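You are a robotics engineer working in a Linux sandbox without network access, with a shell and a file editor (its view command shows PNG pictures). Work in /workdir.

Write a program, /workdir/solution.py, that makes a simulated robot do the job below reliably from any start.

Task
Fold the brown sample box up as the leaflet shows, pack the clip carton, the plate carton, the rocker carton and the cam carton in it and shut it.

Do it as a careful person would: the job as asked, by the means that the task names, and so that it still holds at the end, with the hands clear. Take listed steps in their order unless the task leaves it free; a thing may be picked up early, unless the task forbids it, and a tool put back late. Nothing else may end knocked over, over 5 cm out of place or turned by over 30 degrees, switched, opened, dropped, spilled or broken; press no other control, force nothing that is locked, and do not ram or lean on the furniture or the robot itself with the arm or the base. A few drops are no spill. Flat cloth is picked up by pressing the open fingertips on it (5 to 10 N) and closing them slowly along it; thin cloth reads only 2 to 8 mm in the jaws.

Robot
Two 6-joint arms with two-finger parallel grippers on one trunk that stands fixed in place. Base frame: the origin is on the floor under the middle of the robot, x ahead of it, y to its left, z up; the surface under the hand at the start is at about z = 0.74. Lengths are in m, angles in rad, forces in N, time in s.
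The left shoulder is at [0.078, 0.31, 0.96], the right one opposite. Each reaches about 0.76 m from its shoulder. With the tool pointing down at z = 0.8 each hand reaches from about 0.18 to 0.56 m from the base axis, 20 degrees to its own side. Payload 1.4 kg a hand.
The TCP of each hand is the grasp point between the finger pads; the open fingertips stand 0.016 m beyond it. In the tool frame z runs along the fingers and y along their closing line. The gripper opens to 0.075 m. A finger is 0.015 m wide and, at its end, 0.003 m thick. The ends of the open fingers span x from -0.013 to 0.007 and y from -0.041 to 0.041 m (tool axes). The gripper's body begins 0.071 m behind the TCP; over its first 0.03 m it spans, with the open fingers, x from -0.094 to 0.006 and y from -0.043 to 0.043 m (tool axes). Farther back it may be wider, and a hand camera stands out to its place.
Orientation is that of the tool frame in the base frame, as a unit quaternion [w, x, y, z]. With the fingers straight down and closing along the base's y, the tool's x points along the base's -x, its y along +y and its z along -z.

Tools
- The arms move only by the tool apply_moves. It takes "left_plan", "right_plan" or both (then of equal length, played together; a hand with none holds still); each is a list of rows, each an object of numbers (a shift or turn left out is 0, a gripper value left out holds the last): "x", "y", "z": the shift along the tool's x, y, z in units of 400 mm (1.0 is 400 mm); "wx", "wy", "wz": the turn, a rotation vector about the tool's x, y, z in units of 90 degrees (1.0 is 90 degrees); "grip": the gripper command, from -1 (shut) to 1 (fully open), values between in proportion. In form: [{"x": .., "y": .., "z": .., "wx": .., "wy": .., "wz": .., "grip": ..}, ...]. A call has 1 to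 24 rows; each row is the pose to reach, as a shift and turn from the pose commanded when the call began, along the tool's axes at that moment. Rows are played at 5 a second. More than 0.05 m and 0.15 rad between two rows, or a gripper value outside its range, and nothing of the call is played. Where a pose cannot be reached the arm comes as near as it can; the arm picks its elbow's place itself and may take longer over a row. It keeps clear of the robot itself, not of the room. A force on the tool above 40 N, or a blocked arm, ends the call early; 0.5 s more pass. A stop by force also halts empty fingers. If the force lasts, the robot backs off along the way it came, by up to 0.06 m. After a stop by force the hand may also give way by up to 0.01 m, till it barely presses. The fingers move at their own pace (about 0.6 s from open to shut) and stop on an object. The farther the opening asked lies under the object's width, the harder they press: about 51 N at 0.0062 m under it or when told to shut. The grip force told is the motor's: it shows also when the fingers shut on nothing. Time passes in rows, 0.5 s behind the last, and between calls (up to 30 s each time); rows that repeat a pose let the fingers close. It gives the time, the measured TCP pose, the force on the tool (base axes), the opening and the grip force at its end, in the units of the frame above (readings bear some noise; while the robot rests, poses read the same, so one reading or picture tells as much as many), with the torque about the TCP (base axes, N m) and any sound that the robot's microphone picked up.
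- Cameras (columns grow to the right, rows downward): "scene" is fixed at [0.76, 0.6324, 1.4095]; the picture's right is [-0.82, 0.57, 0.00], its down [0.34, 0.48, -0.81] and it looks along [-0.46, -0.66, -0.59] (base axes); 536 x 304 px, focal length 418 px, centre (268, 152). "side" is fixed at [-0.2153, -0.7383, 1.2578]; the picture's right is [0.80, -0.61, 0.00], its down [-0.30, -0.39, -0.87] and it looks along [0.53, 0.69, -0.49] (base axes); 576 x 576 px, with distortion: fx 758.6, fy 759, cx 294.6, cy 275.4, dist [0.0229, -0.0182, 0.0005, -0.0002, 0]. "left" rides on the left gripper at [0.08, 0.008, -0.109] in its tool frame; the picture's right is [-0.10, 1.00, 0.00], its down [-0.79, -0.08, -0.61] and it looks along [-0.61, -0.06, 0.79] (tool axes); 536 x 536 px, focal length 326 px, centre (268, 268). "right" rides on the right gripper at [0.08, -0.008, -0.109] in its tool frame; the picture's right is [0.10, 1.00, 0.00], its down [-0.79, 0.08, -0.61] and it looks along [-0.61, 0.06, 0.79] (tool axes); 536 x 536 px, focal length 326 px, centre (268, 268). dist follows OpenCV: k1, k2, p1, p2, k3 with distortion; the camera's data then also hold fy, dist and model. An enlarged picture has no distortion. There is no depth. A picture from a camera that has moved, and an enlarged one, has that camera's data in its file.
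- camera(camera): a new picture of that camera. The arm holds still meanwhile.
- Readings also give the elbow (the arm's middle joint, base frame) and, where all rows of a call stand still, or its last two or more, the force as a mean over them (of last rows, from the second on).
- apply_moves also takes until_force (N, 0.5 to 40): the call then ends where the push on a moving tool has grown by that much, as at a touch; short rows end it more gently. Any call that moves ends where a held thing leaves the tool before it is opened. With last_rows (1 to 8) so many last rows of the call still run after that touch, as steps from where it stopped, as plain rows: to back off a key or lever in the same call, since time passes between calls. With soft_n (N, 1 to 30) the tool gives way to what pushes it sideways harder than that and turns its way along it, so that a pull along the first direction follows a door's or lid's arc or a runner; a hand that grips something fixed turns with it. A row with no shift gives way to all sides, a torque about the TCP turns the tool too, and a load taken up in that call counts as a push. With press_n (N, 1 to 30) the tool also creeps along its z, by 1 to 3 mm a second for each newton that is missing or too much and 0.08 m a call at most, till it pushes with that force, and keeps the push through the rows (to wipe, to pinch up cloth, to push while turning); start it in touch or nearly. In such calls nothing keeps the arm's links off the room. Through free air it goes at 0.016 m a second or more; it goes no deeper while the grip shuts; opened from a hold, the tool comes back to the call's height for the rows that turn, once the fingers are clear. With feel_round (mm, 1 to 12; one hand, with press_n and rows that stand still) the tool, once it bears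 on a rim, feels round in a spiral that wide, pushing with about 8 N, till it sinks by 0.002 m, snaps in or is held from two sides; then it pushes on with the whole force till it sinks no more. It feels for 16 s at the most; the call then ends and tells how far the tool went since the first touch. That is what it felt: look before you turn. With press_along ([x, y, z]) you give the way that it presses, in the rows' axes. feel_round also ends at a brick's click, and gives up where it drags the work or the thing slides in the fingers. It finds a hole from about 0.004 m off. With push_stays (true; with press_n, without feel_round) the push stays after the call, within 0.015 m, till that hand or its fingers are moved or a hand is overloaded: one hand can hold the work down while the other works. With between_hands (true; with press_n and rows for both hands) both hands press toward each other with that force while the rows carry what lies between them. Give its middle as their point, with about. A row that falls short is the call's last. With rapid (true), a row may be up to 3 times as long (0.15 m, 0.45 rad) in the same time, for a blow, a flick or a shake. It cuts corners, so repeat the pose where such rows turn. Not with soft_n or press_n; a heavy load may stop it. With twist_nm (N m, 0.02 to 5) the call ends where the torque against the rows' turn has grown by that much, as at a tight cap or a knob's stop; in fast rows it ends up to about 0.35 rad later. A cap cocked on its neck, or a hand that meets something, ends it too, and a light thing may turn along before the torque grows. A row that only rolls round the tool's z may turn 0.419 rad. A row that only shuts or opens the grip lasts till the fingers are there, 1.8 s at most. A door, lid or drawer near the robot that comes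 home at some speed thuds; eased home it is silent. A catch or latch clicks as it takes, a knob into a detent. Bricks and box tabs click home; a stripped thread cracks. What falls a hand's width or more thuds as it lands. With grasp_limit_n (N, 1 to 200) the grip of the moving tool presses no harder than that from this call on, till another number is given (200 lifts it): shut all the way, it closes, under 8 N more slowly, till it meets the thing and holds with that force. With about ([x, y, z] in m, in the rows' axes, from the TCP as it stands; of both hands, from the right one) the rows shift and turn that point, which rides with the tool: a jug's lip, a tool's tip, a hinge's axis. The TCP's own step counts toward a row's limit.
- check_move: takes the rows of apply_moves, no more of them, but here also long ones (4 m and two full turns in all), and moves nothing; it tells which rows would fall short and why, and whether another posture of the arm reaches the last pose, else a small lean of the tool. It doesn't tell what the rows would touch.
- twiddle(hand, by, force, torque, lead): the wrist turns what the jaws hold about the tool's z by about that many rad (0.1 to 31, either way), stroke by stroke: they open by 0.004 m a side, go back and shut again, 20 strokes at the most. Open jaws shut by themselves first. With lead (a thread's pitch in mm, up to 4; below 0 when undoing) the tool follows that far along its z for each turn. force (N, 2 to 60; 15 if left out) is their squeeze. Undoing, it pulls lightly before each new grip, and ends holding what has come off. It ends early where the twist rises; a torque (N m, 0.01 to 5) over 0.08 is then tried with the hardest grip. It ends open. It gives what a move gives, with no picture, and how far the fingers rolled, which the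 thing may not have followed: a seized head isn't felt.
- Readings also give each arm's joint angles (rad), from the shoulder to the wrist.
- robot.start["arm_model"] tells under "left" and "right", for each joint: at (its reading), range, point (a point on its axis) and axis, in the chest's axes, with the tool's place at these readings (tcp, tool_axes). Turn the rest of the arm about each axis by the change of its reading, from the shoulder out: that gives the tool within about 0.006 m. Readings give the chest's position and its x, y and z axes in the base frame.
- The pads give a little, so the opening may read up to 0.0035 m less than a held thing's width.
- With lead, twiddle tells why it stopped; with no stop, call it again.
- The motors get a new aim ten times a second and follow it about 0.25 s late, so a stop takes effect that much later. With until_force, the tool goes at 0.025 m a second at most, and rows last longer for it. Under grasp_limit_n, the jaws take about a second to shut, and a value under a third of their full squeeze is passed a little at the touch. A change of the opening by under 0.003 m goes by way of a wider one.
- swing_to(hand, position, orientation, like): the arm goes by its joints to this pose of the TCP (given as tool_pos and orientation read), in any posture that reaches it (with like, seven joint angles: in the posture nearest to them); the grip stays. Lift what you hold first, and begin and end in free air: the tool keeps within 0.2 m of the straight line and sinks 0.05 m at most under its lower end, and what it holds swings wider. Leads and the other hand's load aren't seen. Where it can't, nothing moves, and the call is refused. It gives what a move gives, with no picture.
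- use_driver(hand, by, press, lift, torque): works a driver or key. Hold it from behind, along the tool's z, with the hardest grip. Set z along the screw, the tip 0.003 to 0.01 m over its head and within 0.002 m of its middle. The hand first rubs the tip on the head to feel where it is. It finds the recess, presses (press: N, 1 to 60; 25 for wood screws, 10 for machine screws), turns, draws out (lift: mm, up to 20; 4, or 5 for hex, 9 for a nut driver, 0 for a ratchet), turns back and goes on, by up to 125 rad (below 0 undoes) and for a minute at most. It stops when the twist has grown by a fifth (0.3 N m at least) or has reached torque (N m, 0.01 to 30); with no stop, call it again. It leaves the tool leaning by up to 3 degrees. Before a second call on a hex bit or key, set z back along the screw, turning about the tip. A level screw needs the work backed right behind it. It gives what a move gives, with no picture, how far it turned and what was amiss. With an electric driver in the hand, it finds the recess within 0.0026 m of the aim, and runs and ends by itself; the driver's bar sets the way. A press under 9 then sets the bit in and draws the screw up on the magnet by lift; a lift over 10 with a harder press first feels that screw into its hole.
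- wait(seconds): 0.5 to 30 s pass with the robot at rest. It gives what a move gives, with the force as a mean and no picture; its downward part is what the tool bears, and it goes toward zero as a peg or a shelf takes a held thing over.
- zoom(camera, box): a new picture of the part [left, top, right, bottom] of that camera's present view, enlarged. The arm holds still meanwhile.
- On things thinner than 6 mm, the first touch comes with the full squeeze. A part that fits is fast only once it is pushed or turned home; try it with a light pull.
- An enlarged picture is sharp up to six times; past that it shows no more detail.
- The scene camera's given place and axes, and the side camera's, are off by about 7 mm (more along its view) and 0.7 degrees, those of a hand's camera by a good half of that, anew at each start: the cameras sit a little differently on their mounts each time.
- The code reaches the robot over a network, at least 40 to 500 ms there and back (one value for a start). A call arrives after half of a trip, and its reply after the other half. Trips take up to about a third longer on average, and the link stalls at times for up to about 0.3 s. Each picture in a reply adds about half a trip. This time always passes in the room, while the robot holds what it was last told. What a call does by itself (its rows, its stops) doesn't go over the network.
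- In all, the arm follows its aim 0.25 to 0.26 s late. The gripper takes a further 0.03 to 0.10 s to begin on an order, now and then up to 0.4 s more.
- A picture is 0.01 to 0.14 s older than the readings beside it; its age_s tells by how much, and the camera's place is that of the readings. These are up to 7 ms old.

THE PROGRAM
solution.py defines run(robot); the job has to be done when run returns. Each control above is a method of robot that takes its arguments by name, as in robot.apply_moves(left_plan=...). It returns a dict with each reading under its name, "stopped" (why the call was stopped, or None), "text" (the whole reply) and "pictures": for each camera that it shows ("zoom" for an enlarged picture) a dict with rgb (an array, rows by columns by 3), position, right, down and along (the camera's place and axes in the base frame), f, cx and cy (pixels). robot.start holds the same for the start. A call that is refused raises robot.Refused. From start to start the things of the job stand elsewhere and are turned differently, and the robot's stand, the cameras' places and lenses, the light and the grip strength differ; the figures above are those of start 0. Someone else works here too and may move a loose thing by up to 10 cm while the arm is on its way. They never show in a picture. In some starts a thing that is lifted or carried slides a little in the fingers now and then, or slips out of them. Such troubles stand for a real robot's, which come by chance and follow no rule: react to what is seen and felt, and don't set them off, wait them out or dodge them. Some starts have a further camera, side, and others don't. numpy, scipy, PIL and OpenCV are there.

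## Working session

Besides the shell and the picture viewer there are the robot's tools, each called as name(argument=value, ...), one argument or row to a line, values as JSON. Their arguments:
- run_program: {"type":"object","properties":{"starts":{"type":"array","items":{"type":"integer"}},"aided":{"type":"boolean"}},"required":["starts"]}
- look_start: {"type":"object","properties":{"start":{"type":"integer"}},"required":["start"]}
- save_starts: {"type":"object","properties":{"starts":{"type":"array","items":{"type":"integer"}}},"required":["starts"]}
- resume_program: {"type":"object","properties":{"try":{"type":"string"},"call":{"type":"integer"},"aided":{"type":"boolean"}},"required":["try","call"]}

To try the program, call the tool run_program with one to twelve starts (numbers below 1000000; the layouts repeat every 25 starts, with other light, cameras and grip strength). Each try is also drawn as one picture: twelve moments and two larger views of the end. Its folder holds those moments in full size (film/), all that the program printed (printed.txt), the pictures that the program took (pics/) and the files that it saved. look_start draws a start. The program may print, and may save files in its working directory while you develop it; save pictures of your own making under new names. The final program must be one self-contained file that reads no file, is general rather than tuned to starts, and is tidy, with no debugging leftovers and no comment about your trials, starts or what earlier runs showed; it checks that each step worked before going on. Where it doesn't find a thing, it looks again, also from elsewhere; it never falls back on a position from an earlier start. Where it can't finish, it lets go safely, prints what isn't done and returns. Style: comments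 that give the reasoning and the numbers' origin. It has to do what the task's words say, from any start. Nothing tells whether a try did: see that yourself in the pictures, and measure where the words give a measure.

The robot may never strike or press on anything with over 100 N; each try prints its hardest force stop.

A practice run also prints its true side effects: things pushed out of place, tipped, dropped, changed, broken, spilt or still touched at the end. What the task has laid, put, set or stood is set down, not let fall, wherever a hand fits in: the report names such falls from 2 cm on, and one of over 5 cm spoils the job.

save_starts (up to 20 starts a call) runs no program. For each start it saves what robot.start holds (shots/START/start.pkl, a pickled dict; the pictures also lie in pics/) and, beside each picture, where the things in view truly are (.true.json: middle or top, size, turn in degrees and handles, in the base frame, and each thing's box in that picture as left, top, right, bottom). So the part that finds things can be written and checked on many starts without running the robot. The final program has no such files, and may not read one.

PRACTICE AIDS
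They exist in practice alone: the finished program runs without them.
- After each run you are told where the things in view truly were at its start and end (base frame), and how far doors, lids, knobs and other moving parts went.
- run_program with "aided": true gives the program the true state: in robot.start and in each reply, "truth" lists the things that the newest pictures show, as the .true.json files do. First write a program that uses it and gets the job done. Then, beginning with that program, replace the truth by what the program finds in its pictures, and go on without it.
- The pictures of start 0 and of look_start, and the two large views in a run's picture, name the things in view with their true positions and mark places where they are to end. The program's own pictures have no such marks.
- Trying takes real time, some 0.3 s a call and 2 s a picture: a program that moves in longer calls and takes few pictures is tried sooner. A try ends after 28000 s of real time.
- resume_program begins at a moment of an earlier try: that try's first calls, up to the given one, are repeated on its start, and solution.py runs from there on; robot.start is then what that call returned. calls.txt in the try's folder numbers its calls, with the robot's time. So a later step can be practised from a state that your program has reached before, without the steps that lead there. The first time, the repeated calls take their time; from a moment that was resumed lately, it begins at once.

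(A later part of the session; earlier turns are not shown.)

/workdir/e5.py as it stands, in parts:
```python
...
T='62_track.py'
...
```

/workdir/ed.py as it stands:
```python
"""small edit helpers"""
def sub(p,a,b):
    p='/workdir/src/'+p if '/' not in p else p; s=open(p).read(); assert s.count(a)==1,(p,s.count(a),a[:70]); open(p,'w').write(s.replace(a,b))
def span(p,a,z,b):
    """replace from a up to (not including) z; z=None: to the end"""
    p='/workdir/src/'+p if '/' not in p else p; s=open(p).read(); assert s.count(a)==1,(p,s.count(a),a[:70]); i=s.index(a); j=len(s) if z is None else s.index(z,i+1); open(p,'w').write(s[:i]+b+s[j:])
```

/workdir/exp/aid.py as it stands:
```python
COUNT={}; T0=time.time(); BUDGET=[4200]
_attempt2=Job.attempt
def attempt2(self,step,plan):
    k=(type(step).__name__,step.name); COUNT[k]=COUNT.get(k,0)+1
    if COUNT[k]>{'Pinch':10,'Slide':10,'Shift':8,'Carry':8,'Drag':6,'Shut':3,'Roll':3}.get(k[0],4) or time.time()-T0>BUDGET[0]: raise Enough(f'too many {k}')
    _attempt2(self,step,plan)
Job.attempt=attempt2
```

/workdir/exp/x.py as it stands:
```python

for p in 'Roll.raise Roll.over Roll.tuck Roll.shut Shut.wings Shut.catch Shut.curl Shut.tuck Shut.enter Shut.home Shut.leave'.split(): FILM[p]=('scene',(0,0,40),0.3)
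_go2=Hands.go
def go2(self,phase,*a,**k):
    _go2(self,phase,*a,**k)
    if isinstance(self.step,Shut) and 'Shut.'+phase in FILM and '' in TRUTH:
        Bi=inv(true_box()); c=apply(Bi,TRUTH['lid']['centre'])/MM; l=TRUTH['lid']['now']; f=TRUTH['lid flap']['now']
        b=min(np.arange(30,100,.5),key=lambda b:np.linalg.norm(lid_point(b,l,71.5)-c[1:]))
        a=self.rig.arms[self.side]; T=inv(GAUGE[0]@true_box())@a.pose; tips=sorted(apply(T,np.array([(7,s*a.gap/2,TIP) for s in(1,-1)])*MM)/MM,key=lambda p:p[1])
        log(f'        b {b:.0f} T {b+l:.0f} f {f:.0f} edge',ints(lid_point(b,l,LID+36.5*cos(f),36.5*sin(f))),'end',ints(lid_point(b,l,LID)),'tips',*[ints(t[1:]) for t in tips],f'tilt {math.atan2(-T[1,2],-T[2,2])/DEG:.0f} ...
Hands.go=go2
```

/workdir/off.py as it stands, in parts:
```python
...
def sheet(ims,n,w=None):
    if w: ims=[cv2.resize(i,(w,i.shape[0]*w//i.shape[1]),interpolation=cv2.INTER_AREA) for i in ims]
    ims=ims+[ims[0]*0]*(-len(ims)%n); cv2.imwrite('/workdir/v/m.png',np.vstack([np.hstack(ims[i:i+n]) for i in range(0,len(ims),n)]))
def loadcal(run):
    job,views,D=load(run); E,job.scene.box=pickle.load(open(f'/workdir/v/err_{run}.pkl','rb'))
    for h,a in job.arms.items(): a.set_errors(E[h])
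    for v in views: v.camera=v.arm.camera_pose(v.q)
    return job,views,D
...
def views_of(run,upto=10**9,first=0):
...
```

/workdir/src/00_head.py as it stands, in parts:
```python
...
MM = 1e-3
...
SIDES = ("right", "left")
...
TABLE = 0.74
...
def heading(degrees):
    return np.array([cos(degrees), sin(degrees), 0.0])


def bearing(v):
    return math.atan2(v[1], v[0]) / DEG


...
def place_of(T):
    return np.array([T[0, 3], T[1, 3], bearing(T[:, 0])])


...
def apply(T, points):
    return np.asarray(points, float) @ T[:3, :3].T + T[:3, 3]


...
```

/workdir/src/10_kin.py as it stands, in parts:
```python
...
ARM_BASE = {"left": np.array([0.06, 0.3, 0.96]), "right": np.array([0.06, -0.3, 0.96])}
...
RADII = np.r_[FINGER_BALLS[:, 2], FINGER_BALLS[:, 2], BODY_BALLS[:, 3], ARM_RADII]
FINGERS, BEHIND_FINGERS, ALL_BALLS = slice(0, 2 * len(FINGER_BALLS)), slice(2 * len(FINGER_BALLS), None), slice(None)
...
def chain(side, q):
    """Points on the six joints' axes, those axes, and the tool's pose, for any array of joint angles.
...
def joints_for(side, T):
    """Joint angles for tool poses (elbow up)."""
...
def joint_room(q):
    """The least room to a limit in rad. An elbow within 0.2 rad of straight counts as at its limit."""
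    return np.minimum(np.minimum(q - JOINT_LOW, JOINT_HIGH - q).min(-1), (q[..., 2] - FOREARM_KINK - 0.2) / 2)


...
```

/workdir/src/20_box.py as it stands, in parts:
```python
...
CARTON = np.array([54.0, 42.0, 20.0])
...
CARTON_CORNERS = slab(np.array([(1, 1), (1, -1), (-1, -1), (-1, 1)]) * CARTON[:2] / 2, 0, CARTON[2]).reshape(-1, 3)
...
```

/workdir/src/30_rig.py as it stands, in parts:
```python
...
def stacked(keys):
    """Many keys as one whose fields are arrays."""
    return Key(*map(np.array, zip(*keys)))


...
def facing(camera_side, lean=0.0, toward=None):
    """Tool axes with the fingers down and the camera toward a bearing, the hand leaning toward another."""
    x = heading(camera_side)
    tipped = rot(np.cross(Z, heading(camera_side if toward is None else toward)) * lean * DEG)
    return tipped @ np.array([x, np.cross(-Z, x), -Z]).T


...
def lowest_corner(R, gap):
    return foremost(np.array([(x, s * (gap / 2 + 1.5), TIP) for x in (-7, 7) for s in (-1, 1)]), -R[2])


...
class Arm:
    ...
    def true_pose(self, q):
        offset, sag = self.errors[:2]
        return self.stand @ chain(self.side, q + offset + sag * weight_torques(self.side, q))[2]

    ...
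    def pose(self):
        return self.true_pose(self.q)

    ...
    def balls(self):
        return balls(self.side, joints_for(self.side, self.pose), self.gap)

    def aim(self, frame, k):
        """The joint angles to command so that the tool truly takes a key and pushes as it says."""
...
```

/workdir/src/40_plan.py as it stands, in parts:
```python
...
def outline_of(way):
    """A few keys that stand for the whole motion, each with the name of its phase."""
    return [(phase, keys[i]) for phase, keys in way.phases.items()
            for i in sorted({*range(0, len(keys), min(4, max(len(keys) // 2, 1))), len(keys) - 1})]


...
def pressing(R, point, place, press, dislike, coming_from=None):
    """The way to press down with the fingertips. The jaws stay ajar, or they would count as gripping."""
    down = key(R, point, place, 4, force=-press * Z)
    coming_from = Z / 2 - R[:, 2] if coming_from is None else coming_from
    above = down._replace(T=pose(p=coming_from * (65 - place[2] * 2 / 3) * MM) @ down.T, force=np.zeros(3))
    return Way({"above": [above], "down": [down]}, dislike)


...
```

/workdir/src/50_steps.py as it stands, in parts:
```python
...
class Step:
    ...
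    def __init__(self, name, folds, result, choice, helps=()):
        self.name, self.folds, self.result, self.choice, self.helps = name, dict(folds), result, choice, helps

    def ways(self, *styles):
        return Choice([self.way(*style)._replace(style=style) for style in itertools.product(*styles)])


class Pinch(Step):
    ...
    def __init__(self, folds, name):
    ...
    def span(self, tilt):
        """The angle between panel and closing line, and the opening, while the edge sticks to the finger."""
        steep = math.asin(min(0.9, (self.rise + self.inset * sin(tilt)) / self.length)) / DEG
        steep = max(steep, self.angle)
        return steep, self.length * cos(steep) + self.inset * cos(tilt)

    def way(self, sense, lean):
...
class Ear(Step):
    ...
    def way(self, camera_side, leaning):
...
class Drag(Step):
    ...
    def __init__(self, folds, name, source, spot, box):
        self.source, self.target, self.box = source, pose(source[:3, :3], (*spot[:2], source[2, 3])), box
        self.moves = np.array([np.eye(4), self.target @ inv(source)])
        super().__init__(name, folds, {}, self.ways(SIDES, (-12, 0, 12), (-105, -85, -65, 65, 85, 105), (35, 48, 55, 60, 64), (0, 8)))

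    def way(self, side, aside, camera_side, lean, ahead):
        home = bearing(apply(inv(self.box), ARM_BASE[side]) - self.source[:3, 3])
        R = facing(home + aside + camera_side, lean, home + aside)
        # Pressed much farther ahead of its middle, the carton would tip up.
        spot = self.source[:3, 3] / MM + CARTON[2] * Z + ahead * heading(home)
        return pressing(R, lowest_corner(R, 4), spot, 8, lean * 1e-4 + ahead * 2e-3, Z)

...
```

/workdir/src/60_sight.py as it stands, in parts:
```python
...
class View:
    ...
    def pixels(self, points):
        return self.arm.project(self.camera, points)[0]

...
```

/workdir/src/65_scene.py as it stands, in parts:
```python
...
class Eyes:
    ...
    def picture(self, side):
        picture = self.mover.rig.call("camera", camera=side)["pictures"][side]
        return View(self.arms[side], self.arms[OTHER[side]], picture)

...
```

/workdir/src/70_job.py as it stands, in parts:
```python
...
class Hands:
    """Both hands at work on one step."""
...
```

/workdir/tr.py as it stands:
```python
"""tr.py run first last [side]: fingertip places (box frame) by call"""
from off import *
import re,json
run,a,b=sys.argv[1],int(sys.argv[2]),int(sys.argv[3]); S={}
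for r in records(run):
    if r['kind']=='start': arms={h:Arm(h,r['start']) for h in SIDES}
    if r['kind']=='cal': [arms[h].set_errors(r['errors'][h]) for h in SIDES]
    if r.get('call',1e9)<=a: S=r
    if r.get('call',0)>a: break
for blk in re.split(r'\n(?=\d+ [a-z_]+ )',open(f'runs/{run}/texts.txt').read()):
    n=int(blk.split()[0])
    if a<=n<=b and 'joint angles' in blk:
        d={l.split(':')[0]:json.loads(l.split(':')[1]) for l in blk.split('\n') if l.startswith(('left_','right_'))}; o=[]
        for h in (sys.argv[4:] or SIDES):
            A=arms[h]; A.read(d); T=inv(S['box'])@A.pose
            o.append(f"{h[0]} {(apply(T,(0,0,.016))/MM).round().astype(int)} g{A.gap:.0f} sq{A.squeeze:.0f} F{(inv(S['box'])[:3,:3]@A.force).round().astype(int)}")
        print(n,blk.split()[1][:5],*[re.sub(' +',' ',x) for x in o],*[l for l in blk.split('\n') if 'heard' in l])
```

```bash
cd /workdir && cat > t54.py <<'E'
from off import *
job,views,D=loadcal('054_start4'); sc=job.scene; T=views[-1].truth
n='clip carton'; c=np.array(T[n]['centre']); print(c,T[n]['yaw'],TABLE)
arm=job.arms['right']; home=bearing(ARM_BASE['right']-c); R_=[]
for aside,cs,lean,ahead,press in itertools.product((0,),(-105,-85,-65,-45,-25,25,45,65,85,105),(48,55,60,64,68,72,76),(0,8),(4,8)):
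    R=facing(home+aside+cs,lean,home+aside); w=pressing(R,lowest_corner(R,4),20*Z+ahead*heading(home),press,0,Z); F=pose(p=(*c[:2],TABLE))
    k=stacked([k for _,k in outline_of(w)]); q=joints_for('right',F@k.T); a=arm.aim(F,k); b=balls('right',q,k.gap)
    r=[.2*joint_room(q-arm.errors[0]).min(),.2*joint_room(a).min(),(b[...,2]-RADII-TABLE-.01)[:,BEHIND_FINGERS].min(),.05+.004*press-np.linalg.norm((chain('right',a)[2]-F@k.T)[:,:3,3],axis=1).max()]
    R_.append((round(min(r)/MM),cs,lean,ahead,press,np.round(np.array(r)/MM),q[1].round(2)))
for r in sorted(R_,key=lambda r:-r[0])[:14]: print(*r)
E
python3 t54.py
```

```text
[ 0.741 -0.04   0.75 ] 171.0 0.74
23 -85 55 8 4 [32. 31. 25. 23.] [ 0.28  1.41  0.75  0.02 -0.07  1.44]
22 -65 60 0 4 [25. 24. 25. 22.] [ 0.29  1.45  0.68 -0.04 -0.07  1.1 ]
22 -65 60 8 4 [37. 37. 25. 22.] [ 0.29  1.4   0.81 -0.11 -0.07  1.1 ]
18 -65 64 0 4 [37. 37. 18. 21.] [ 0.29  1.43  0.81 -0.21 -0.07  1.1 ]
18 -65 64 8 4 [48. 48. 18. 21.] [ 0.29  1.38  0.91 -0.26 -0.07  1.1 ]
17 -85 60 0 4 [35. 35. 17. 21.] [ 0.28  1.44  0.79 -0.13 -0.07  1.44]
17 -85 60 8 4 [46. 46. 17. 22.] [ 0.28  1.39  0.89 -0.18 -0.07  1.44]
16 -85 55 0 4 [18. 16. 25. 23.] [ 0.28  1.48  0.61  0.09 -0.07  1.44]
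16 65 60 0 4 [25. 26. 25. 16.] [ 0.44  1.45  0.68 -0.04  0.07 -1.1 ]
16 65 60 8 4 [37. 38. 25. 16.] [ 0.44  1.4   0.81 -0.11  0.07 -1.1 ]
16 85 55 0 4 [18. 18. 25. 16.] [ 0.44  1.48  0.61  0.09  0.07 -1.44]
16 85 55 8 4 [32. 32. 25. 16.] [ 0.45  1.41  0.75  0.02  0.07 -1.44]
15 65 55 8 4 [16. 15. 32. 18.] [ 0.44  1.46  0.6   0.12  0.06 -1.09]
15 65 64 8 4 [48. 49. 18. 15.] [ 0.44  1.38  0.91 -0.26  0.07 -1.1 ]
```

```bash
cd /workdir && cat > t55.py <<'E'
from off import *
arms,V,cal=views_of('069_start166',first=765)
ims=[]
for v in V:
    t=v.r['truth']; n='rocker carton'; b=t['']
    print(v.r['call'],v.arm.side,t[n]['centre'],t[n]['yaw'],'est',place_of(v.r['cartons'][n]),'box',(v.r['box'][:2,3]-b['centre'][:2]).round(3),'tip',apply(v.arm.true_pose(v.q),(0,0,.016)))
    if v.r['call'] in(778,801,773):
        im=v.rgb[...,::-1].copy(); c=apply(v.r['cartons'][n],CARTON_CORNERS); cv2.polylines(im,[np.int32(v.pixels(c[4:]))],True,(0,255,255)); ims.append(im)
sheet(ims,3,420)
E
python3 t55.py | head -12; python3 tr.py 069_start159 812 818 left
```

```text
767 right [0.654, -0.031, 0.75] 163.0 est [  0.658  -0.029 163.5  ] box [0.001 0.001] tip [ 0.306 -0.017  1.029]
771 left [0.654, -0.031, 0.75] 163.0 est [  0.658  -0.029 163.5  ] box [0.001 0.001] tip [0.566 0.267 0.811]
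774 left [0.654, -0.031, 0.75] 163.0 est [  0.658  -0.029 163.5  ] box [0.001 0.001] tip [ 0.65  -0.036  0.816]
776 left [0.654, -0.031, 0.75] 163.0 est [  0.651  -0.035 -18.   ] box [0.001 0.001] tip [ 0.65  -0.028  0.806]
778 left [0.654, -0.031, 0.75] 163.0 est [  0.658  -0.034 -17.25 ] box [0.001 0.001] tip [ 0.658 -0.031  0.82 ]
790 right [0.655, -0.031, 0.75] 163.0 est [  0.465   0.085 -17.25 ] box [0.001 0.001] tip [0.469 0.064 1.006]
793 left [0.655, -0.031, 0.75] 163.0 est [  0.465   0.085 -17.25 ] box [0.001 0.001] tip [0.45  0.192 0.984]
795 right [0.655, -0.031, 0.75] 163.0 est [  0.465   0.085 -17.25 ] box [0.001 0.001] tip [ 0.488 -0.054  0.948]
798 right [0.655, -0.031, 0.75] 163.0 est [  0.465   0.085 -17.25 ] box [0.001 0.001] tip [ 0.512 -0.035  0.971]
801 left [0.655, -0.031, 0.75] 163.0 est [  0.66   -0.031 -12.   ] box [0.001 0.001] tip [ 0.657 -0.026  0.811]
812 left [0.657, -0.032, 0.75] 162.0 est [  0.465   0.085 -12.   ] box [0.001 0.001] tip [0.425 0.217 0.883]
814 right [0.657, -0.032, 0.75] 162.0 est [  0.465   0.085 -12.   ] box [0.001 0.001] tip [ 0.448 -0.065  0.919]
812 swing l [362 105 70] g3 sq0 F[ 4 -1 0]
814 apply l [364 103 38] g3 sq0 F[-5 2 2]
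815 apply l [365 105 27] g3 sq0 F[-1 0 4]
816 apply l [213 121 25] g3 sq0 F[ 3 -1 4]
817 apply l [172 124 25] g3 sq0 F[3 0 4]
818 apply l [169 126 25] g3 sq0 F[ 1 -1 3]
```

View /workdir/v/m.png

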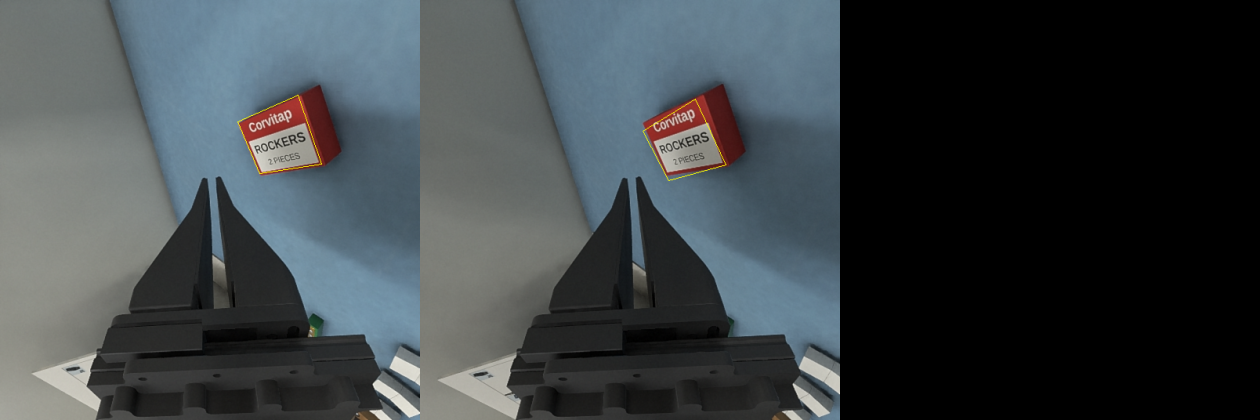

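```bash
cd /workdir && cat > e_tmp.py <<'E'
from ed import *
S='src/50_steps.py'
sub(S,'''        super().__init__(name, folds, {}, self.ways(SIDES, (-12, 0, 12), (-105, -85, -65, 65, 85, 105), (35, 48, 55, 60, 64), (0, 8)))''',
'''        ways = self.ways(SIDES, (-12, 0, 12), (-105, -85, -65, 65, 85, 105), (35, 48, 55, 60, 64), (9, 7, 5))
        super().__init__(name, folds, {}, ways)''')
sub(S,'def way(self, side, aside, camera_side, lean, ahead):','def way(self, side, aside, camera_side, lean, press):')
span(S,'        # Pressed much farther ahead of its middle','\n    def run','''        return pressing(R, lowest_corner(R, 4), self.source[:3, 3] / MM + CARTON[2] * Z, press, lean * 1e-4 + (9 - press) * 0.01, Z)
''')
E
python3 e_tmp.py;  timeout 500 python3 t23.py 4 | cut -c330-700
cat >> exp/x.py <<'E'
_go3=Hands.go; _put=Hands.put_down
def go3(self,phase,*a,**k):
    if isinstance(self.step,Shut) and phase=='catch': self.eyes.picture(self.side)
    _go3(self,phase,*a,**k)
    if isinstance(self.step,Shut) and phase in('wings','catch','curl','tuck','enter'): self.eyes.picture(self.side)
def put(self,side,way):
    if isinstance(self.step,Shut) and self.begun: self.eyes.picture(side)
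    _put(self,side,way)
Hands.go=go3; Hands.put_down=put
E
sed -i "s/^for p in 'Roll.raise Roll.over Roll.tuck Roll.shut Shut.wings/for p in 'Roll.tuck Roll.close Roll.shut Shut.wings/" exp/x.py; ./mk.sh src/*.py exp/dev.py exp/aid.py exp/x.py
```

```text
 lf:r25 lf:r28 lf:r30 Shift(0.38 -0.09 -20):r44[5s] LiftLid:r12 platIN:l13 cam IN:l13 rockIN:r16 Dragclip(0.47 0.04):r7 clipIN:l40 Shut:r13 total 54s
```

run_program(
  starts=[175,178,179,180,181,182,185,189,191,192,196,199],
  aided=true,
)

```text
start 175: the program ran to its end; ended at 1690 s after 1016 calls; force stops 0; side effects: none; picture: runs/070_start175/film.png
truly, at the start (base frame, m): brown sample box middle [0.317, -0.194, 0.741], turned 133.0 degrees; clip carton middle [0.49, -0.001, 0.75], turned 163.0 degrees; brown sample box inside top [0.315, -0.195, 0.743], turned 133.0 degrees; plate carton middle [0.35, 0.058, 0.75], turned -57.0 degrees; rocker carton middle [0.539, 0.073, 0.75], turned -168.0 degrees; cam carton middle [0.445, 0.105, 0.75], turned 134.0 degrees; brown sample box right front ear middle [0.325, -0.052, 0.741], turned to -0.0 degrees (shut 90.0, open 0.0); brown sample box right side middle [0.25, -0.121, 0.741], turned to 0.0 degrees (shut 90.0, open 0.0); brown sample box back wall middle [0.244, -0.261, 0.741], turned to -0.0 degrees (shut 90.0, open 0.0); brown sample box right back ear middle [0.177, -0.188, 0.741], turned to 0.0 degrees (shut 90.0, open 0.0); brown sample box front wall middle [0.39, -0.127, 0.741], turned to -0.0 degrees (shut 90.0, open 0.0); brown sample box left side middle [0.384, -0.267, 0.741], turned to 0.0 degrees (shut 90.0, open 0.0); brown sample box wall top middle [0.409, -0.109, 0.741], turned to -0.0 degrees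 (shut 90.0, open 0.0); brown sample box inner wall middle [0.428, -0.092, 0.741], turned to 0.0 degrees (shut 90.0, open 0.0); brown sample box left back ear middle [0.311, -0.333, 0.741], turned to 0.0 degrees (shut 90.0, open 0.0); brown sample box left front ear middle [0.459, -0.198, 0.741], turned to -0.0 degrees (shut 90.0, open 0.0)
truly, at the end (base frame, m): brown sample box middle [0.315, 0.001, 0.741], turned 176.0 degrees; clip carton middle [0.353, 0.026, 0.753], turned 176.0 degrees; brown sample box inside top [0.315, 0.0, 0.743], turned 176.0 degrees; plate carton middle [0.284, 0.027, 0.753], turned -4.0 degrees; rocker carton middle [0.283, -0.032, 0.753], turned 176.0 degrees; cam carton middle [0.341, -0.037, 0.753], turned 176.0 degrees; leaflet middle [0.54, -0.311, 0.873], turned -134.0 degrees; brown sample box wall top middle [0.321, 0.075, 0.787], turned to 77.4 degrees (shut 90.0, open 0.0); brown sample box front wall middle [0.321, 0.078, 0.764], turned to 89.5 degrees (shut 90.0, open 0.0); brown sample box right front ear middle [0.272, 0.078, 0.764], turned to 89.6 degrees (shut 90.0, open 0.0); brown sample box back wall middle [0.31, -0.076, 0.764], turned to 87.3 degrees (shut 90.0, open 0.0); brown sample box inner wall middle [0.32, 0.071, 0.766], turned to 101.5 degrees (shut 90.0, open 0.0); brown sample box left back ear middle [0.362, -0.076, 0.764], turned to 89.5 degrees (shut 90.0, open 0.0); brown sample box left front ear middle [0.369, 0.071, 0.764], turned to 89.6 degrees (shut 90.0, open 0.0); brown sample box lid flap middle [0.32, 0.066, 0.766], turned to 86.0 degrees (shut 90.0, open 0.0); brown sample box right back ear middle [0.259, -0.068, 0.764], turned to 89.4 degrees (shut 90.0, open 0.0)
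truly, parts that move: brown sample box right front ear turns from 90 (shut) to 0 (open) degrees: -0 at the start, -0 to 161.7 on the way, 89.6 at the end; brown sample box right side turns from 90 (shut) to 0 (open) degrees: 0 at the start, 0 to 130.9 on the way, 89.3 at the end; brown sample box back wall turns from 90 (shut) to 0 (open) degrees: -0 at the start, -0.2 to 90.7 on the way, 87.3 at the end; brown sample box right back ear turns from 90 (shut) to 0 (open) degrees: 0 at the start, 0 to 171.2 on the way, 89.4 at the end; brown sample box front wall turns from 90 (shut) to 0 (open) degrees: -0 at the start, -0.1 to 92.4 on the way, 89.5 at the end; brown sample box left side turns from 90 (shut) to 0 (open) degrees: 0 at the start, 0 to 124 on the way, 89.3 at the end; brown sample box wall top turns from 90 (shut) to 0 (open) degrees: -0 at the start, -0.1 to 79.4 on the way, 77.4 at the end; brown sample box inner wall turns from 90 (shut) to 0 (open) degrees: 0 at the start, 0 to 122.4 on the way, 101.5 at the end
Setback at the right side: the box has been moved
Setback at the left side: the box has been moved
Setback at the lid: a hand fell short
Setback at the lid: a hand fell short
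The box is folded, packed and shut.

start 178: the program ran to its end; ended at 1542 s after 817 calls; force stops 0; side effects: none; picture: runs/070_start178/film.png
truly, at the start (base frame, m): brown sample box middle [0.295, -0.117, 0.741], turned 119.0 degrees; clip carton middle [0.612, -0.006, 0.75], turned 136.0 degrees; brown sample box inside top [0.294, -0.118, 0.743], turned 119.0 degrees; plate carton middle [0.389, 0.11, 0.75], turned -55.0 degrees; rocker carton middle [0.489, 0.144, 0.75], turned 148.0 degrees; cam carton middle [0.522, 0.076, 0.75], turned 50.0 degrees; brown sample box left side middle [0.343, -0.204, 0.741], turned to 0.0 degrees (shut 90.0, open 0.0); brown sample box left front ear middle [0.432, -0.155, 0.741], turned to -0.0 degrees (shut 90.0, open 0.0); brown sample box front wall middle [0.382, -0.069, 0.741], turned to -0.0 degrees (shut 90.0, open 0.0); brown sample box wall top middle [0.405, -0.057, 0.741], turned to -0.0 degrees (shut 90.0, open 0.0); brown sample box inner wall middle [0.427, -0.044, 0.741], turned to 0.0 degrees (shut 90.0, open 0.0); brown sample box left back ear middle [0.256, -0.251, 0.741], turned to 0.0 degrees (shut 90.0, open 0.0); brown sample box back wall middle [0.208, -0.164, 0.741], turned to -0.0 degrees (shut 90.0, open 0.0); leaflet middle [0.447, -0.387, 0.873], turned -137.0 degrees; brown sample box right side middle [0.247, -0.03, 0.741], turned to 0.0 degrees (shut 90.0, open 0.0); brown sample box right front ear middle [0.337, 0.019, 0.741], turned to -0.0 degrees (shut 90.0, open 0.0)
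truly, at the end (base frame, m): brown sample box middle [0.405, 0.091, 0.741], turned -150.0 degrees; clip carton middle [0.418, 0.127, 0.753], turned -150.0 degrees; brown sample box inside top [0.406, 0.09, 0.743], turned -150.0 degrees; plate carton middle [0.393, 0.046, 0.753], turned 30.0 degrees; rocker carton middle [0.445, 0.076, 0.753], turned -150.0 degrees; cam carton middle [0.645, -0.15, 0.75], turned -44.0 degrees; leaflet middle [0.447, -0.388, 0.873], turned -137.0 degrees; brown sample box wall top middle [0.368, 0.155, 0.787], turned to 77.8 degrees (shut 90.0, open 0.0); brown sample box left front ear middle [0.411, 0.179, 0.765], turned to 89.6 degrees (shut 90.0, open 0.0); brown sample box front wall middle [0.367, 0.158, 0.764], turned to 89.5 degrees (shut 90.0, open 0.0); brown sample box inner wall middle [0.37, 0.152, 0.766], turned to 101.0 degrees (shut 90.0, open 0.0); brown sample box right front ear middle [0.327, 0.131, 0.764], turned to 89.6 degrees (shut 90.0, open 0.0); brown sample box right lid wing middle [0.432, -0.102, 0.802], turned to 89.5 degrees (shut 90.0, open 0.0); brown sample box left side middle [0.472, 0.129, 0.764], turned to 88.6 degrees (shut 90.0, open 0.0); brown sample box lid flap middle [0.532, -0.131, 0.828], turned to 55.6 degrees (shut 90.0, open 0.0); cap nut middle [0.612, 0.308, 0.748], turned -135.0 degrees
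truly, parts that move: brown sample box left side turns from 90 (shut) to 0 (open) degrees: 0 at the start, 0 to 120.2 on the way, 88.6 at the end; brown sample box left front ear turns from 90 (shut) to 0 (open) degrees: -0 at the start, -0 to 163.6 on the way, 89.6 at the end; brown sample box front wall turns from 90 (shut) to 0 (open) degrees: -0 at the start, -0.2 to 92.8 on the way, 89.5 at the end; brown sample box wall top turns from 90 (shut) to 0 (open) degrees: -0 at the start, -0 to 79.5 on the way, 77.8 at the end; brown sample box inner wall turns from 90 (shut) to 0 (open) degrees: 0 at the start, -0.1 to 111 on the way, 101 at the end; brown sample box left back ear turns from 90 (shut) to 0 (open) degrees: 0 at the start, 0 to 172 on the way, 92.6 at the end; brown sample box back wall turns from 90 (shut) to 0 (open) degrees: -0 at the start, -0.3 to 22.3 on the way, 22.3 at the end; brown sample box right side turns from 90 (shut) to 0 (open) degrees: 0 at the start, 0 to 130.2 on the way, 89.3 at the end
Setback at the right back ear: the box has been moved
Setback at the cam carton: the cam carton is not in the jaws
Setback: out of reach: cam carton
Setback: out of reach: cam carton
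Setback: out of reach: cam carton
Setback: out of reach: cam carton
Setback: out of reach: cam carton
Setback: out of reach: cam carton
Not done: the cam carton is not packed; the lid is not folded home

start 179: the program ran to its end; ended at 1395 s after 808 calls; force stops 1, the hardest at 40 N; side effects: none; picture: runs/070_start179/film.png
truly, at the start (base frame, m): brown sample box middle [0.409, -0.086, 0.741], turned 156.0 degrees; clip carton middle [0.741, -0.04, 0.75], turned 171.0 degrees; brown sample box inside top [0.409, -0.088, 0.743], turned 156.0 degrees; plate carton middle [0.606, 0.015, 0.75], turned 131.0 degrees; rocker carton middle [0.612, -0.086, 0.75], turned -23.0 degrees; cam carton middle [0.654, 0.162, 0.75], turned -26.0 degrees; brown sample box back wall middle [0.369, -0.177, 0.741], turned to -0.0 degrees (shut 90.0, open 0.0); brown sample box right front ear middle [0.361, 0.047, 0.741], turned to -0.0 degrees (shut 90.0, open 0.0); brown sample box right back ear middle [0.279, -0.135, 0.741], turned to 0.0 degrees (shut 90.0, open 0.0); brown sample box lid middle [0.33, -0.262, 0.741], turned to 0.0 degrees (shut 90.0, open 0.0); brown sample box left back ear middle [0.459, -0.217, 0.741], turned to 0.0 degrees (shut 90.0, open 0.0); brown sample box right lid wing middle [0.247, -0.228, 0.741], turned to 0.0 degrees (shut 90.0, open 0.0); brown sample box left lid wing middle [0.41, -0.302, 0.741], turned to 0.0 degrees (shut 90.0, open 0.0); brown sample box right side middle [0.319, -0.045, 0.741], turned to 0.0 degrees (shut 90.0, open 0.0); brown sample box left side middle [0.5, -0.127, 0.741], turned to 0.0 degrees (shut 90.0, open 0.0); brown sample box wall top middle [0.461, 0.028, 0.741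], turned to -0.0 degrees (shut 90.0, open 0.0)
truly, at the end (base frame, m): brown sample box middle [0.367, -0.115, 0.741], turned 161.0 degrees; clip carton middle [0.34, -0.082, 0.753], turned 162.0 degrees; brown sample box inside top [0.367, -0.117, 0.743], turned 161.0 degrees; plate carton middle [0.385, -0.159, 0.753], turned 161.0 degrees; rocker carton middle [0.326, -0.138, 0.753], turned -19.0 degrees; cam carton middle [0.399, -0.1, 0.753], turned -19.0 degrees; brown sample box back wall middle [0.342, -0.189, 0.764], turned to 87.5 degrees (shut 90.0, open 0.0); brown sample box left back ear middle [0.393, -0.201, 0.764], turned to 91.6 degrees (shut 90.0, open 0.0); brown sample box right back ear middle [0.295, -0.168, 0.764], turned to 91.7 degrees (shut 90.0, open 0.0); brown sample box lid middle [0.365, -0.122, 0.787], turned to 92.4 degrees (shut 90.0, open 0.0); brown sample box left lid wing middle [0.434, -0.142, 0.769], turned to 89.0 degrees (shut 90.0, open 0.0); leaflet middle [0.611, -0.341, 0.873], turned -138.0 degrees; brown sample box left side middle [0.44, -0.14, 0.764], turned to 89.1 degrees (shut 90.0, open 0.0); brown sample box right lid wing middle [0.298, -0.096, 0.769], turned to 90.5 degrees (shut 90.0, open 0.0); brown sample box right side middle [0.294, -0.091, 0.764], turned to 89.1 degrees (shut 90.0, open 0.0); brown sample box wall top middle [0.391, -0.046, 0.787], turned to 77.7 degrees (shut 90.0, open 0.0)
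truly, parts that move: brown sample box back wall turns from 90 (shut) to 0 (open) degrees: -0 at the start, -0.3 to 87.5 on the way, 87.5 at the end; brown sample box right front ear turns from 90 (shut) to 0 (open) degrees: -0 at the start, -0.2 to 170.6 on the way, 89.6 at the end; brown sample box right back ear turns from 90 (shut) to 0 (open) degrees: 0 at the start, 0 to 172 on the way, 91.7 at the end; brown sample box lid turns from 90 (shut) to 0 (open) degrees: 0 at the start, -1.1 to 92.4 on the way, 92.4 at the end; brown sample box left back ear turns from 90 (shut) to 0 (open) degrees: 0 at the start, 0 to 172 on the way, 91.6 at the end; brown sample box right lid wing turns from 90 (shut) to 0 (open) degrees: 0 at the start, 0 to 125.6 on the way, 90.5 at the end; brown sample box left lid wing turns from 90 (shut) to 0 (open) degrees: 0 at the start, 0 to 131.9 on the way, 89 at the end; brown sample box right side turns from 90 (shut) to 0 (open) degrees: 0 at the start, 0 to 131.7 on the way, 89.1 at the end
Setback at the rocker carton: stopped (right hand): the force on the tool passed its limit at 40 N (the readings are from after the stop); the commanded pose is now the measured one
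The box is folded, packed and shut.

start 180: the program ran to its end; ended at 1610 s after 865 calls; force stops 1, the hardest at 40 N; side effects: none; picture: runs/070_start180/film.png
truly, at the start (base frame, m): brown sample box middle [0.428, -0.076, 0.741], turned 110.0 degrees; clip carton middle [0.644, 0.016, 0.75], turned -5.0 degrees; brown sample box inside top [0.427, -0.076, 0.743], turned 110.0 degrees; plate carton middle [0.539, 0.096, 0.75], turned -9.0 degrees; rocker carton middle [0.707, 0.223, 0.75], turned 46.0 degrees; cam carton middle [0.605, 0.178, 0.75], turned -88.0 degrees; brown sample box back wall middle [0.335, -0.11, 0.741], turned to -0.0 degrees (shut 90.0, open 0.0); brown sample box right back ear middle [0.301, -0.017, 0.741], turned to 0.0 degrees (shut 90.0, open 0.0); brown sample box lid middle [0.247, -0.143, 0.741], turned to -0.0 degrees (shut 90.0, open 0.0); brown sample box right lid wing middle [0.213, -0.061, 0.741], turned to 0.0 degrees (shut 90.0, open 0.0); brown sample box left back ear middle [0.37, -0.203, 0.741], turned to 0.0 degrees (shut 90.0, open 0.0); brown sample box right side middle [0.394, 0.017, 0.741], turned to 0.0 degrees (shut 90.0, open 0.0); brown sample box left lid wing middle [0.276, -0.228, 0.741], turned to 0.0 degrees (shut 90.0, open 0.0); brown sample box left side middle [0.463, -0.169, 0.741], turned to -0.0 degrees (shut 90.0, open 0.0); brown sample box lid flap middle [0.163, -0.174, 0.741], turned to 0.0 degrees (shut 90.0, open 0.0); brown sample box front wall middle [0.521, -0.041, 0.741], turned to -0.0 degrees (shut 90.0, open 0.0)
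truly, at the end (base frame, m): brown sample box middle [0.377, -0.06, 0.741], turned -173.0 degrees; clip carton middle [0.411, -0.091, 0.753], turned 8.0 degrees; brown sample box inside top [0.377, -0.061, 0.743], turned -173.0 degrees; plate carton middle [0.347, -0.098, 0.753], turned 7.0 degrees; rocker carton middle [0.401, -0.03, 0.753], turned 7.0 degrees; cam carton middle [0.342, -0.043, 0.753], turned -173.0 degrees; brown sample box right back ear middle [0.335, -0.138, 0.764], turned to 90.8 degrees (shut 90.0, open 0.0); brown sample box back wall middle [0.386, -0.137, 0.764], turned to 87.5 degrees (shut 90.0, open 0.0); brown sample box left back ear middle [0.436, -0.126, 0.764], turned to 90.7 degrees (shut 90.0, open 0.0); leaflet middle [0.628, -0.296, 0.873], turned -127.0 degrees; brown sample box right lid wing middle [0.306, -0.073, 0.767], turned to 90.8 degrees (shut 90.0, open 0.0); brown sample box lid middle [0.377, -0.067, 0.784], turned to 94.7 degrees (shut 90.0, open 0.0); brown sample box right side middle [0.301, -0.069, 0.764], turned to 89.7 degrees (shut 90.0, open 0.0); brown sample box left lid wing middle [0.448, -0.055, 0.767], turned to 90.6 degrees (shut 90.0, open 0.0); brown sample box left side middle [0.453, -0.05, 0.764], turned to 89.7 degrees (shut 90.0, open 0.0); brown sample box wall top middle [0.367, 0.013, 0.787], turned to 81.7 degrees (shut 90.0, open 0.0)
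truly, parts that move: brown sample box back wall turns from 90 (shut) to 0 (open) degrees: -0 at the start, -0.4 to 87.5 on the way, 87.5 at the end; brown sample box right back ear turns from 90 (shut) to 0 (open) degrees: 0 at the start, -0.8 to 172 on the way, 90.8 at the end; brown sample box lid turns from 90 (shut) to 0 (open) degrees: -0 at the start, -1.1 to 94.7 on the way, 94.7 at the end; brown sample box right lid wing turns from 90 (shut) to 0 (open) degrees: 0 at the start, 0 to 126.5 on the way, 90.8 at the end; brown sample box left back ear turns from 90 (shut) to 0 (open) degrees: 0 at the start, 0 to 172 on the way, 90.7 at the end; brown sample box right side turns from 90 (shut) to 0 (open) degrees: 0 at the start, 0 to 134.6 on the way, 89.7 at the end; brown sample box left lid wing turns from 90 (shut) to 0 (open) degrees: 0 at the start, 0 to 128.6 on the way, 90.6 at the end; brown sample box left side turns from 90 (shut) to 0 (open) degrees: -0 at the start, -0 to 131.8 on the way, 89.7 at the end
Setback at the front wall: stopped in row 3 (left hand): the force on the tool passed its limit at 40 N (the readings are from after the stop); the commanded pose is now the measured one
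The box is folded, packed and shut.

start 181: the program ran to its end; ended at 1394 s after 786 calls; force stops 2, the hardest at 40 N; side effects: none; picture: runs/070_start181/film.png
truly, at the start (base frame, m): brown sample box middle [0.474, -0.226, 0.741], turned 176.0 degrees; clip carton middle [0.486, 0.207, 0.75], turned -140.0 degrees; brown sample box inside top [0.473, -0.228, 0.743], turned 176.0 degrees; plate carton middle [0.382, 0.039, 0.75], turned 161.0 degrees; rocker carton middle [0.537, 0.082, 0.75], turned 108.0 degrees; cam carton middle [0.512, 0.0, 0.75], turned -116.0 degrees; brown sample box right front ear middle [0.383, -0.117, 0.741], turned to -0.0 degrees (shut 90.0, open 0.0); brown sample box right side middle [0.375, -0.219, 0.741], turned to 0.0 degrees (shut 90.0, open 0.0); cap nut middle [0.365, 0.41, 0.748], turned -90.0 degrees; module grid middle [0.37, 0.58, 0.744], turned -89.0 degrees; lamp lens middle [0.43, 0.41, 0.746], turned -90.0 degrees; brown sample box front wall middle [0.481, -0.127, 0.741], turned to -0.0 degrees (shut 90.0, open 0.0); back box middle [0.485, 0.58, 0.774], turned -90.0 degrees; cap nut middle [0.365, 0.35, 0.748], turned -90.0 degrees; brown sample box wall top middle [0.483, -0.101, 0.741], turned to -0.0 degrees (shut 90.0, open 0.0); brown sample box inner wall middle [0.485, -0.076, 0.741], turned to 0.0 degrees (shut 90.0, open 0.0)
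truly, at the end (base frame, m): brown sample box middle [0.39, -0.144, 0.741], turned -174.0 degrees; clip carton middle [0.356, -0.118, 0.753], turned -173.0 degrees; brown sample box inside top [0.39, -0.146, 0.743], turned -174.0 degrees; plate carton middle [0.365, -0.181, 0.753], turned -174.0 degrees; rocker carton middle [0.418, -0.112, 0.753], turned 8.0 degrees; cam carton middle [0.42, -0.176, 0.753], turned -174.0 degrees; cap nut middle [0.365, 0.35, 0.748], turned -90.0 degrees; cap nut middle [0.365, 0.41, 0.748], turned -90.0 degrees; dimmer knob middle [0.43, 0.35, 0.747], turned -90.0 degrees; lamp lens middle [0.43, 0.41, 0.746], turned -90.0 degrees; brown sample box right back ear middle [0.347, -0.221, 0.764], turned to 92.2 degrees (shut 90.0, open 0.0); brown sample box back wall middle [0.398, -0.221, 0.764], turned to 87.6 degrees (shut 90.0, open 0.0); rocker middle [0.505, 0.359, 0.747], turned -94.0 degrees; brown sample box left back ear middle [0.449, -0.211, 0.764], turned to 90.3 degrees (shut 90.0, open 0.0); rocker middle [0.505, 0.415, 0.747], turned -87.0 degrees; rocker middle [0.505, 0.303, 0.747], turned -84.0 degrees
truly, parts that move: brown sample box right front ear turns from 90 (shut) to 0 (open) degrees: -0 at the start, -3 to 163.8 on the way, 89.6 at the end; brown sample box right side turns from 90 (shut) to 0 (open) degrees: 0 at the start, 0 to 132.1 on the way, 89.3 at the end; brown sample box front wall turns from 90 (shut) to 0 (open) degrees: -0 at the start, -0.2 to 91.5 on the way, 89.5 at the end; brown sample box wall top turns from 90 (shut) to 0 (open) degrees: -0 at the start, -0.2 to 79.7 on the way, 77.9 at the end; brown sample box inner wall turns from 90 (shut) to 0 (open) degrees: 0 at the start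, 0 to 122.1 on the way, 101 at the end; brown sample box right back ear turns from 90 (shut) to 0 (open) degrees: 0 at the start, -2.8 to 172 on the way, 92.2 at the end; brown sample box back wall turns from 90 (shut) to 0 (open) degrees: -0 at the start, -0.2 to 87.6 on the way, 87.6 at the end; brown sample box left side turns from 90 (shut) to 0 (open) degrees: 0 at the start, 0 to 121.1 on the way, 89.2 at the end
Setback at the right lid wing: stopped in row 3 (right hand): the force on the tool passed its limit at 40 N (the readings are from after the stop); the commanded pose is now the measured one
Setback at the left lid wing: stopped in row 4 (right hand): the force on the tool passed its limit at 40 N (the readings are from after the stop); the commanded pose is now the measured one
The box is folded, packed and shut.

start 182: the program ran to its end; ended at 929 s after 456 calls; force stops 0; side effects: none; picture: runs/070_start182/film.png
truly, at the start (base frame, m): brown sample box middle [0.391, -0.185, 0.741], turned 169.0 degrees; clip carton middle [0.47, 0.06, 0.75], turned 67.0 degrees; brown sample box inside top [0.39, -0.187, 0.743], turned 169.0 degrees; plate carton middle [0.387, 0.057, 0.75], turned 42.0 degrees; rocker carton middle [0.602, 0.137, 0.75], turned -176.0 degrees; cam carton middle [0.457, 0.147, 0.75], turned -68.0 degrees; brown sample box right side middle [0.294, -0.166, 0.741], turned to -0.0 degrees (shut 90.0, open 0.0); module grid middle [0.37, 0.58, 0.744], turned -89.0 degrees; brown sample box right back ear middle [0.274, -0.263, 0.741], turned to 0.0 degrees (shut 90.0, open 0.0); brown sample box back wall middle [0.371, -0.283, 0.741], turned to -0.0 degrees (shut 90.0, open 0.0); cap nut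 middle [0.365, 0.41, 0.748], turned -90.0 degrees; lamp lens middle [0.43, 0.41, 0.746], turned -90.0 degrees; brown sample box front wall middle [0.41, -0.088, 0.741], turned to -0.0 degrees (shut 90.0, open 0.0); back box middle [0.485, 0.58, 0.774], turned -90.0 degrees; brown sample box right front ear middle [0.314, -0.066, 0.741], turned to -0.0 degrees (shut 90.0, open 0.0); brown sample box left side middle [0.488, -0.205, 0.741], turned to 0.0 degrees (shut 90.0, open 0.0)
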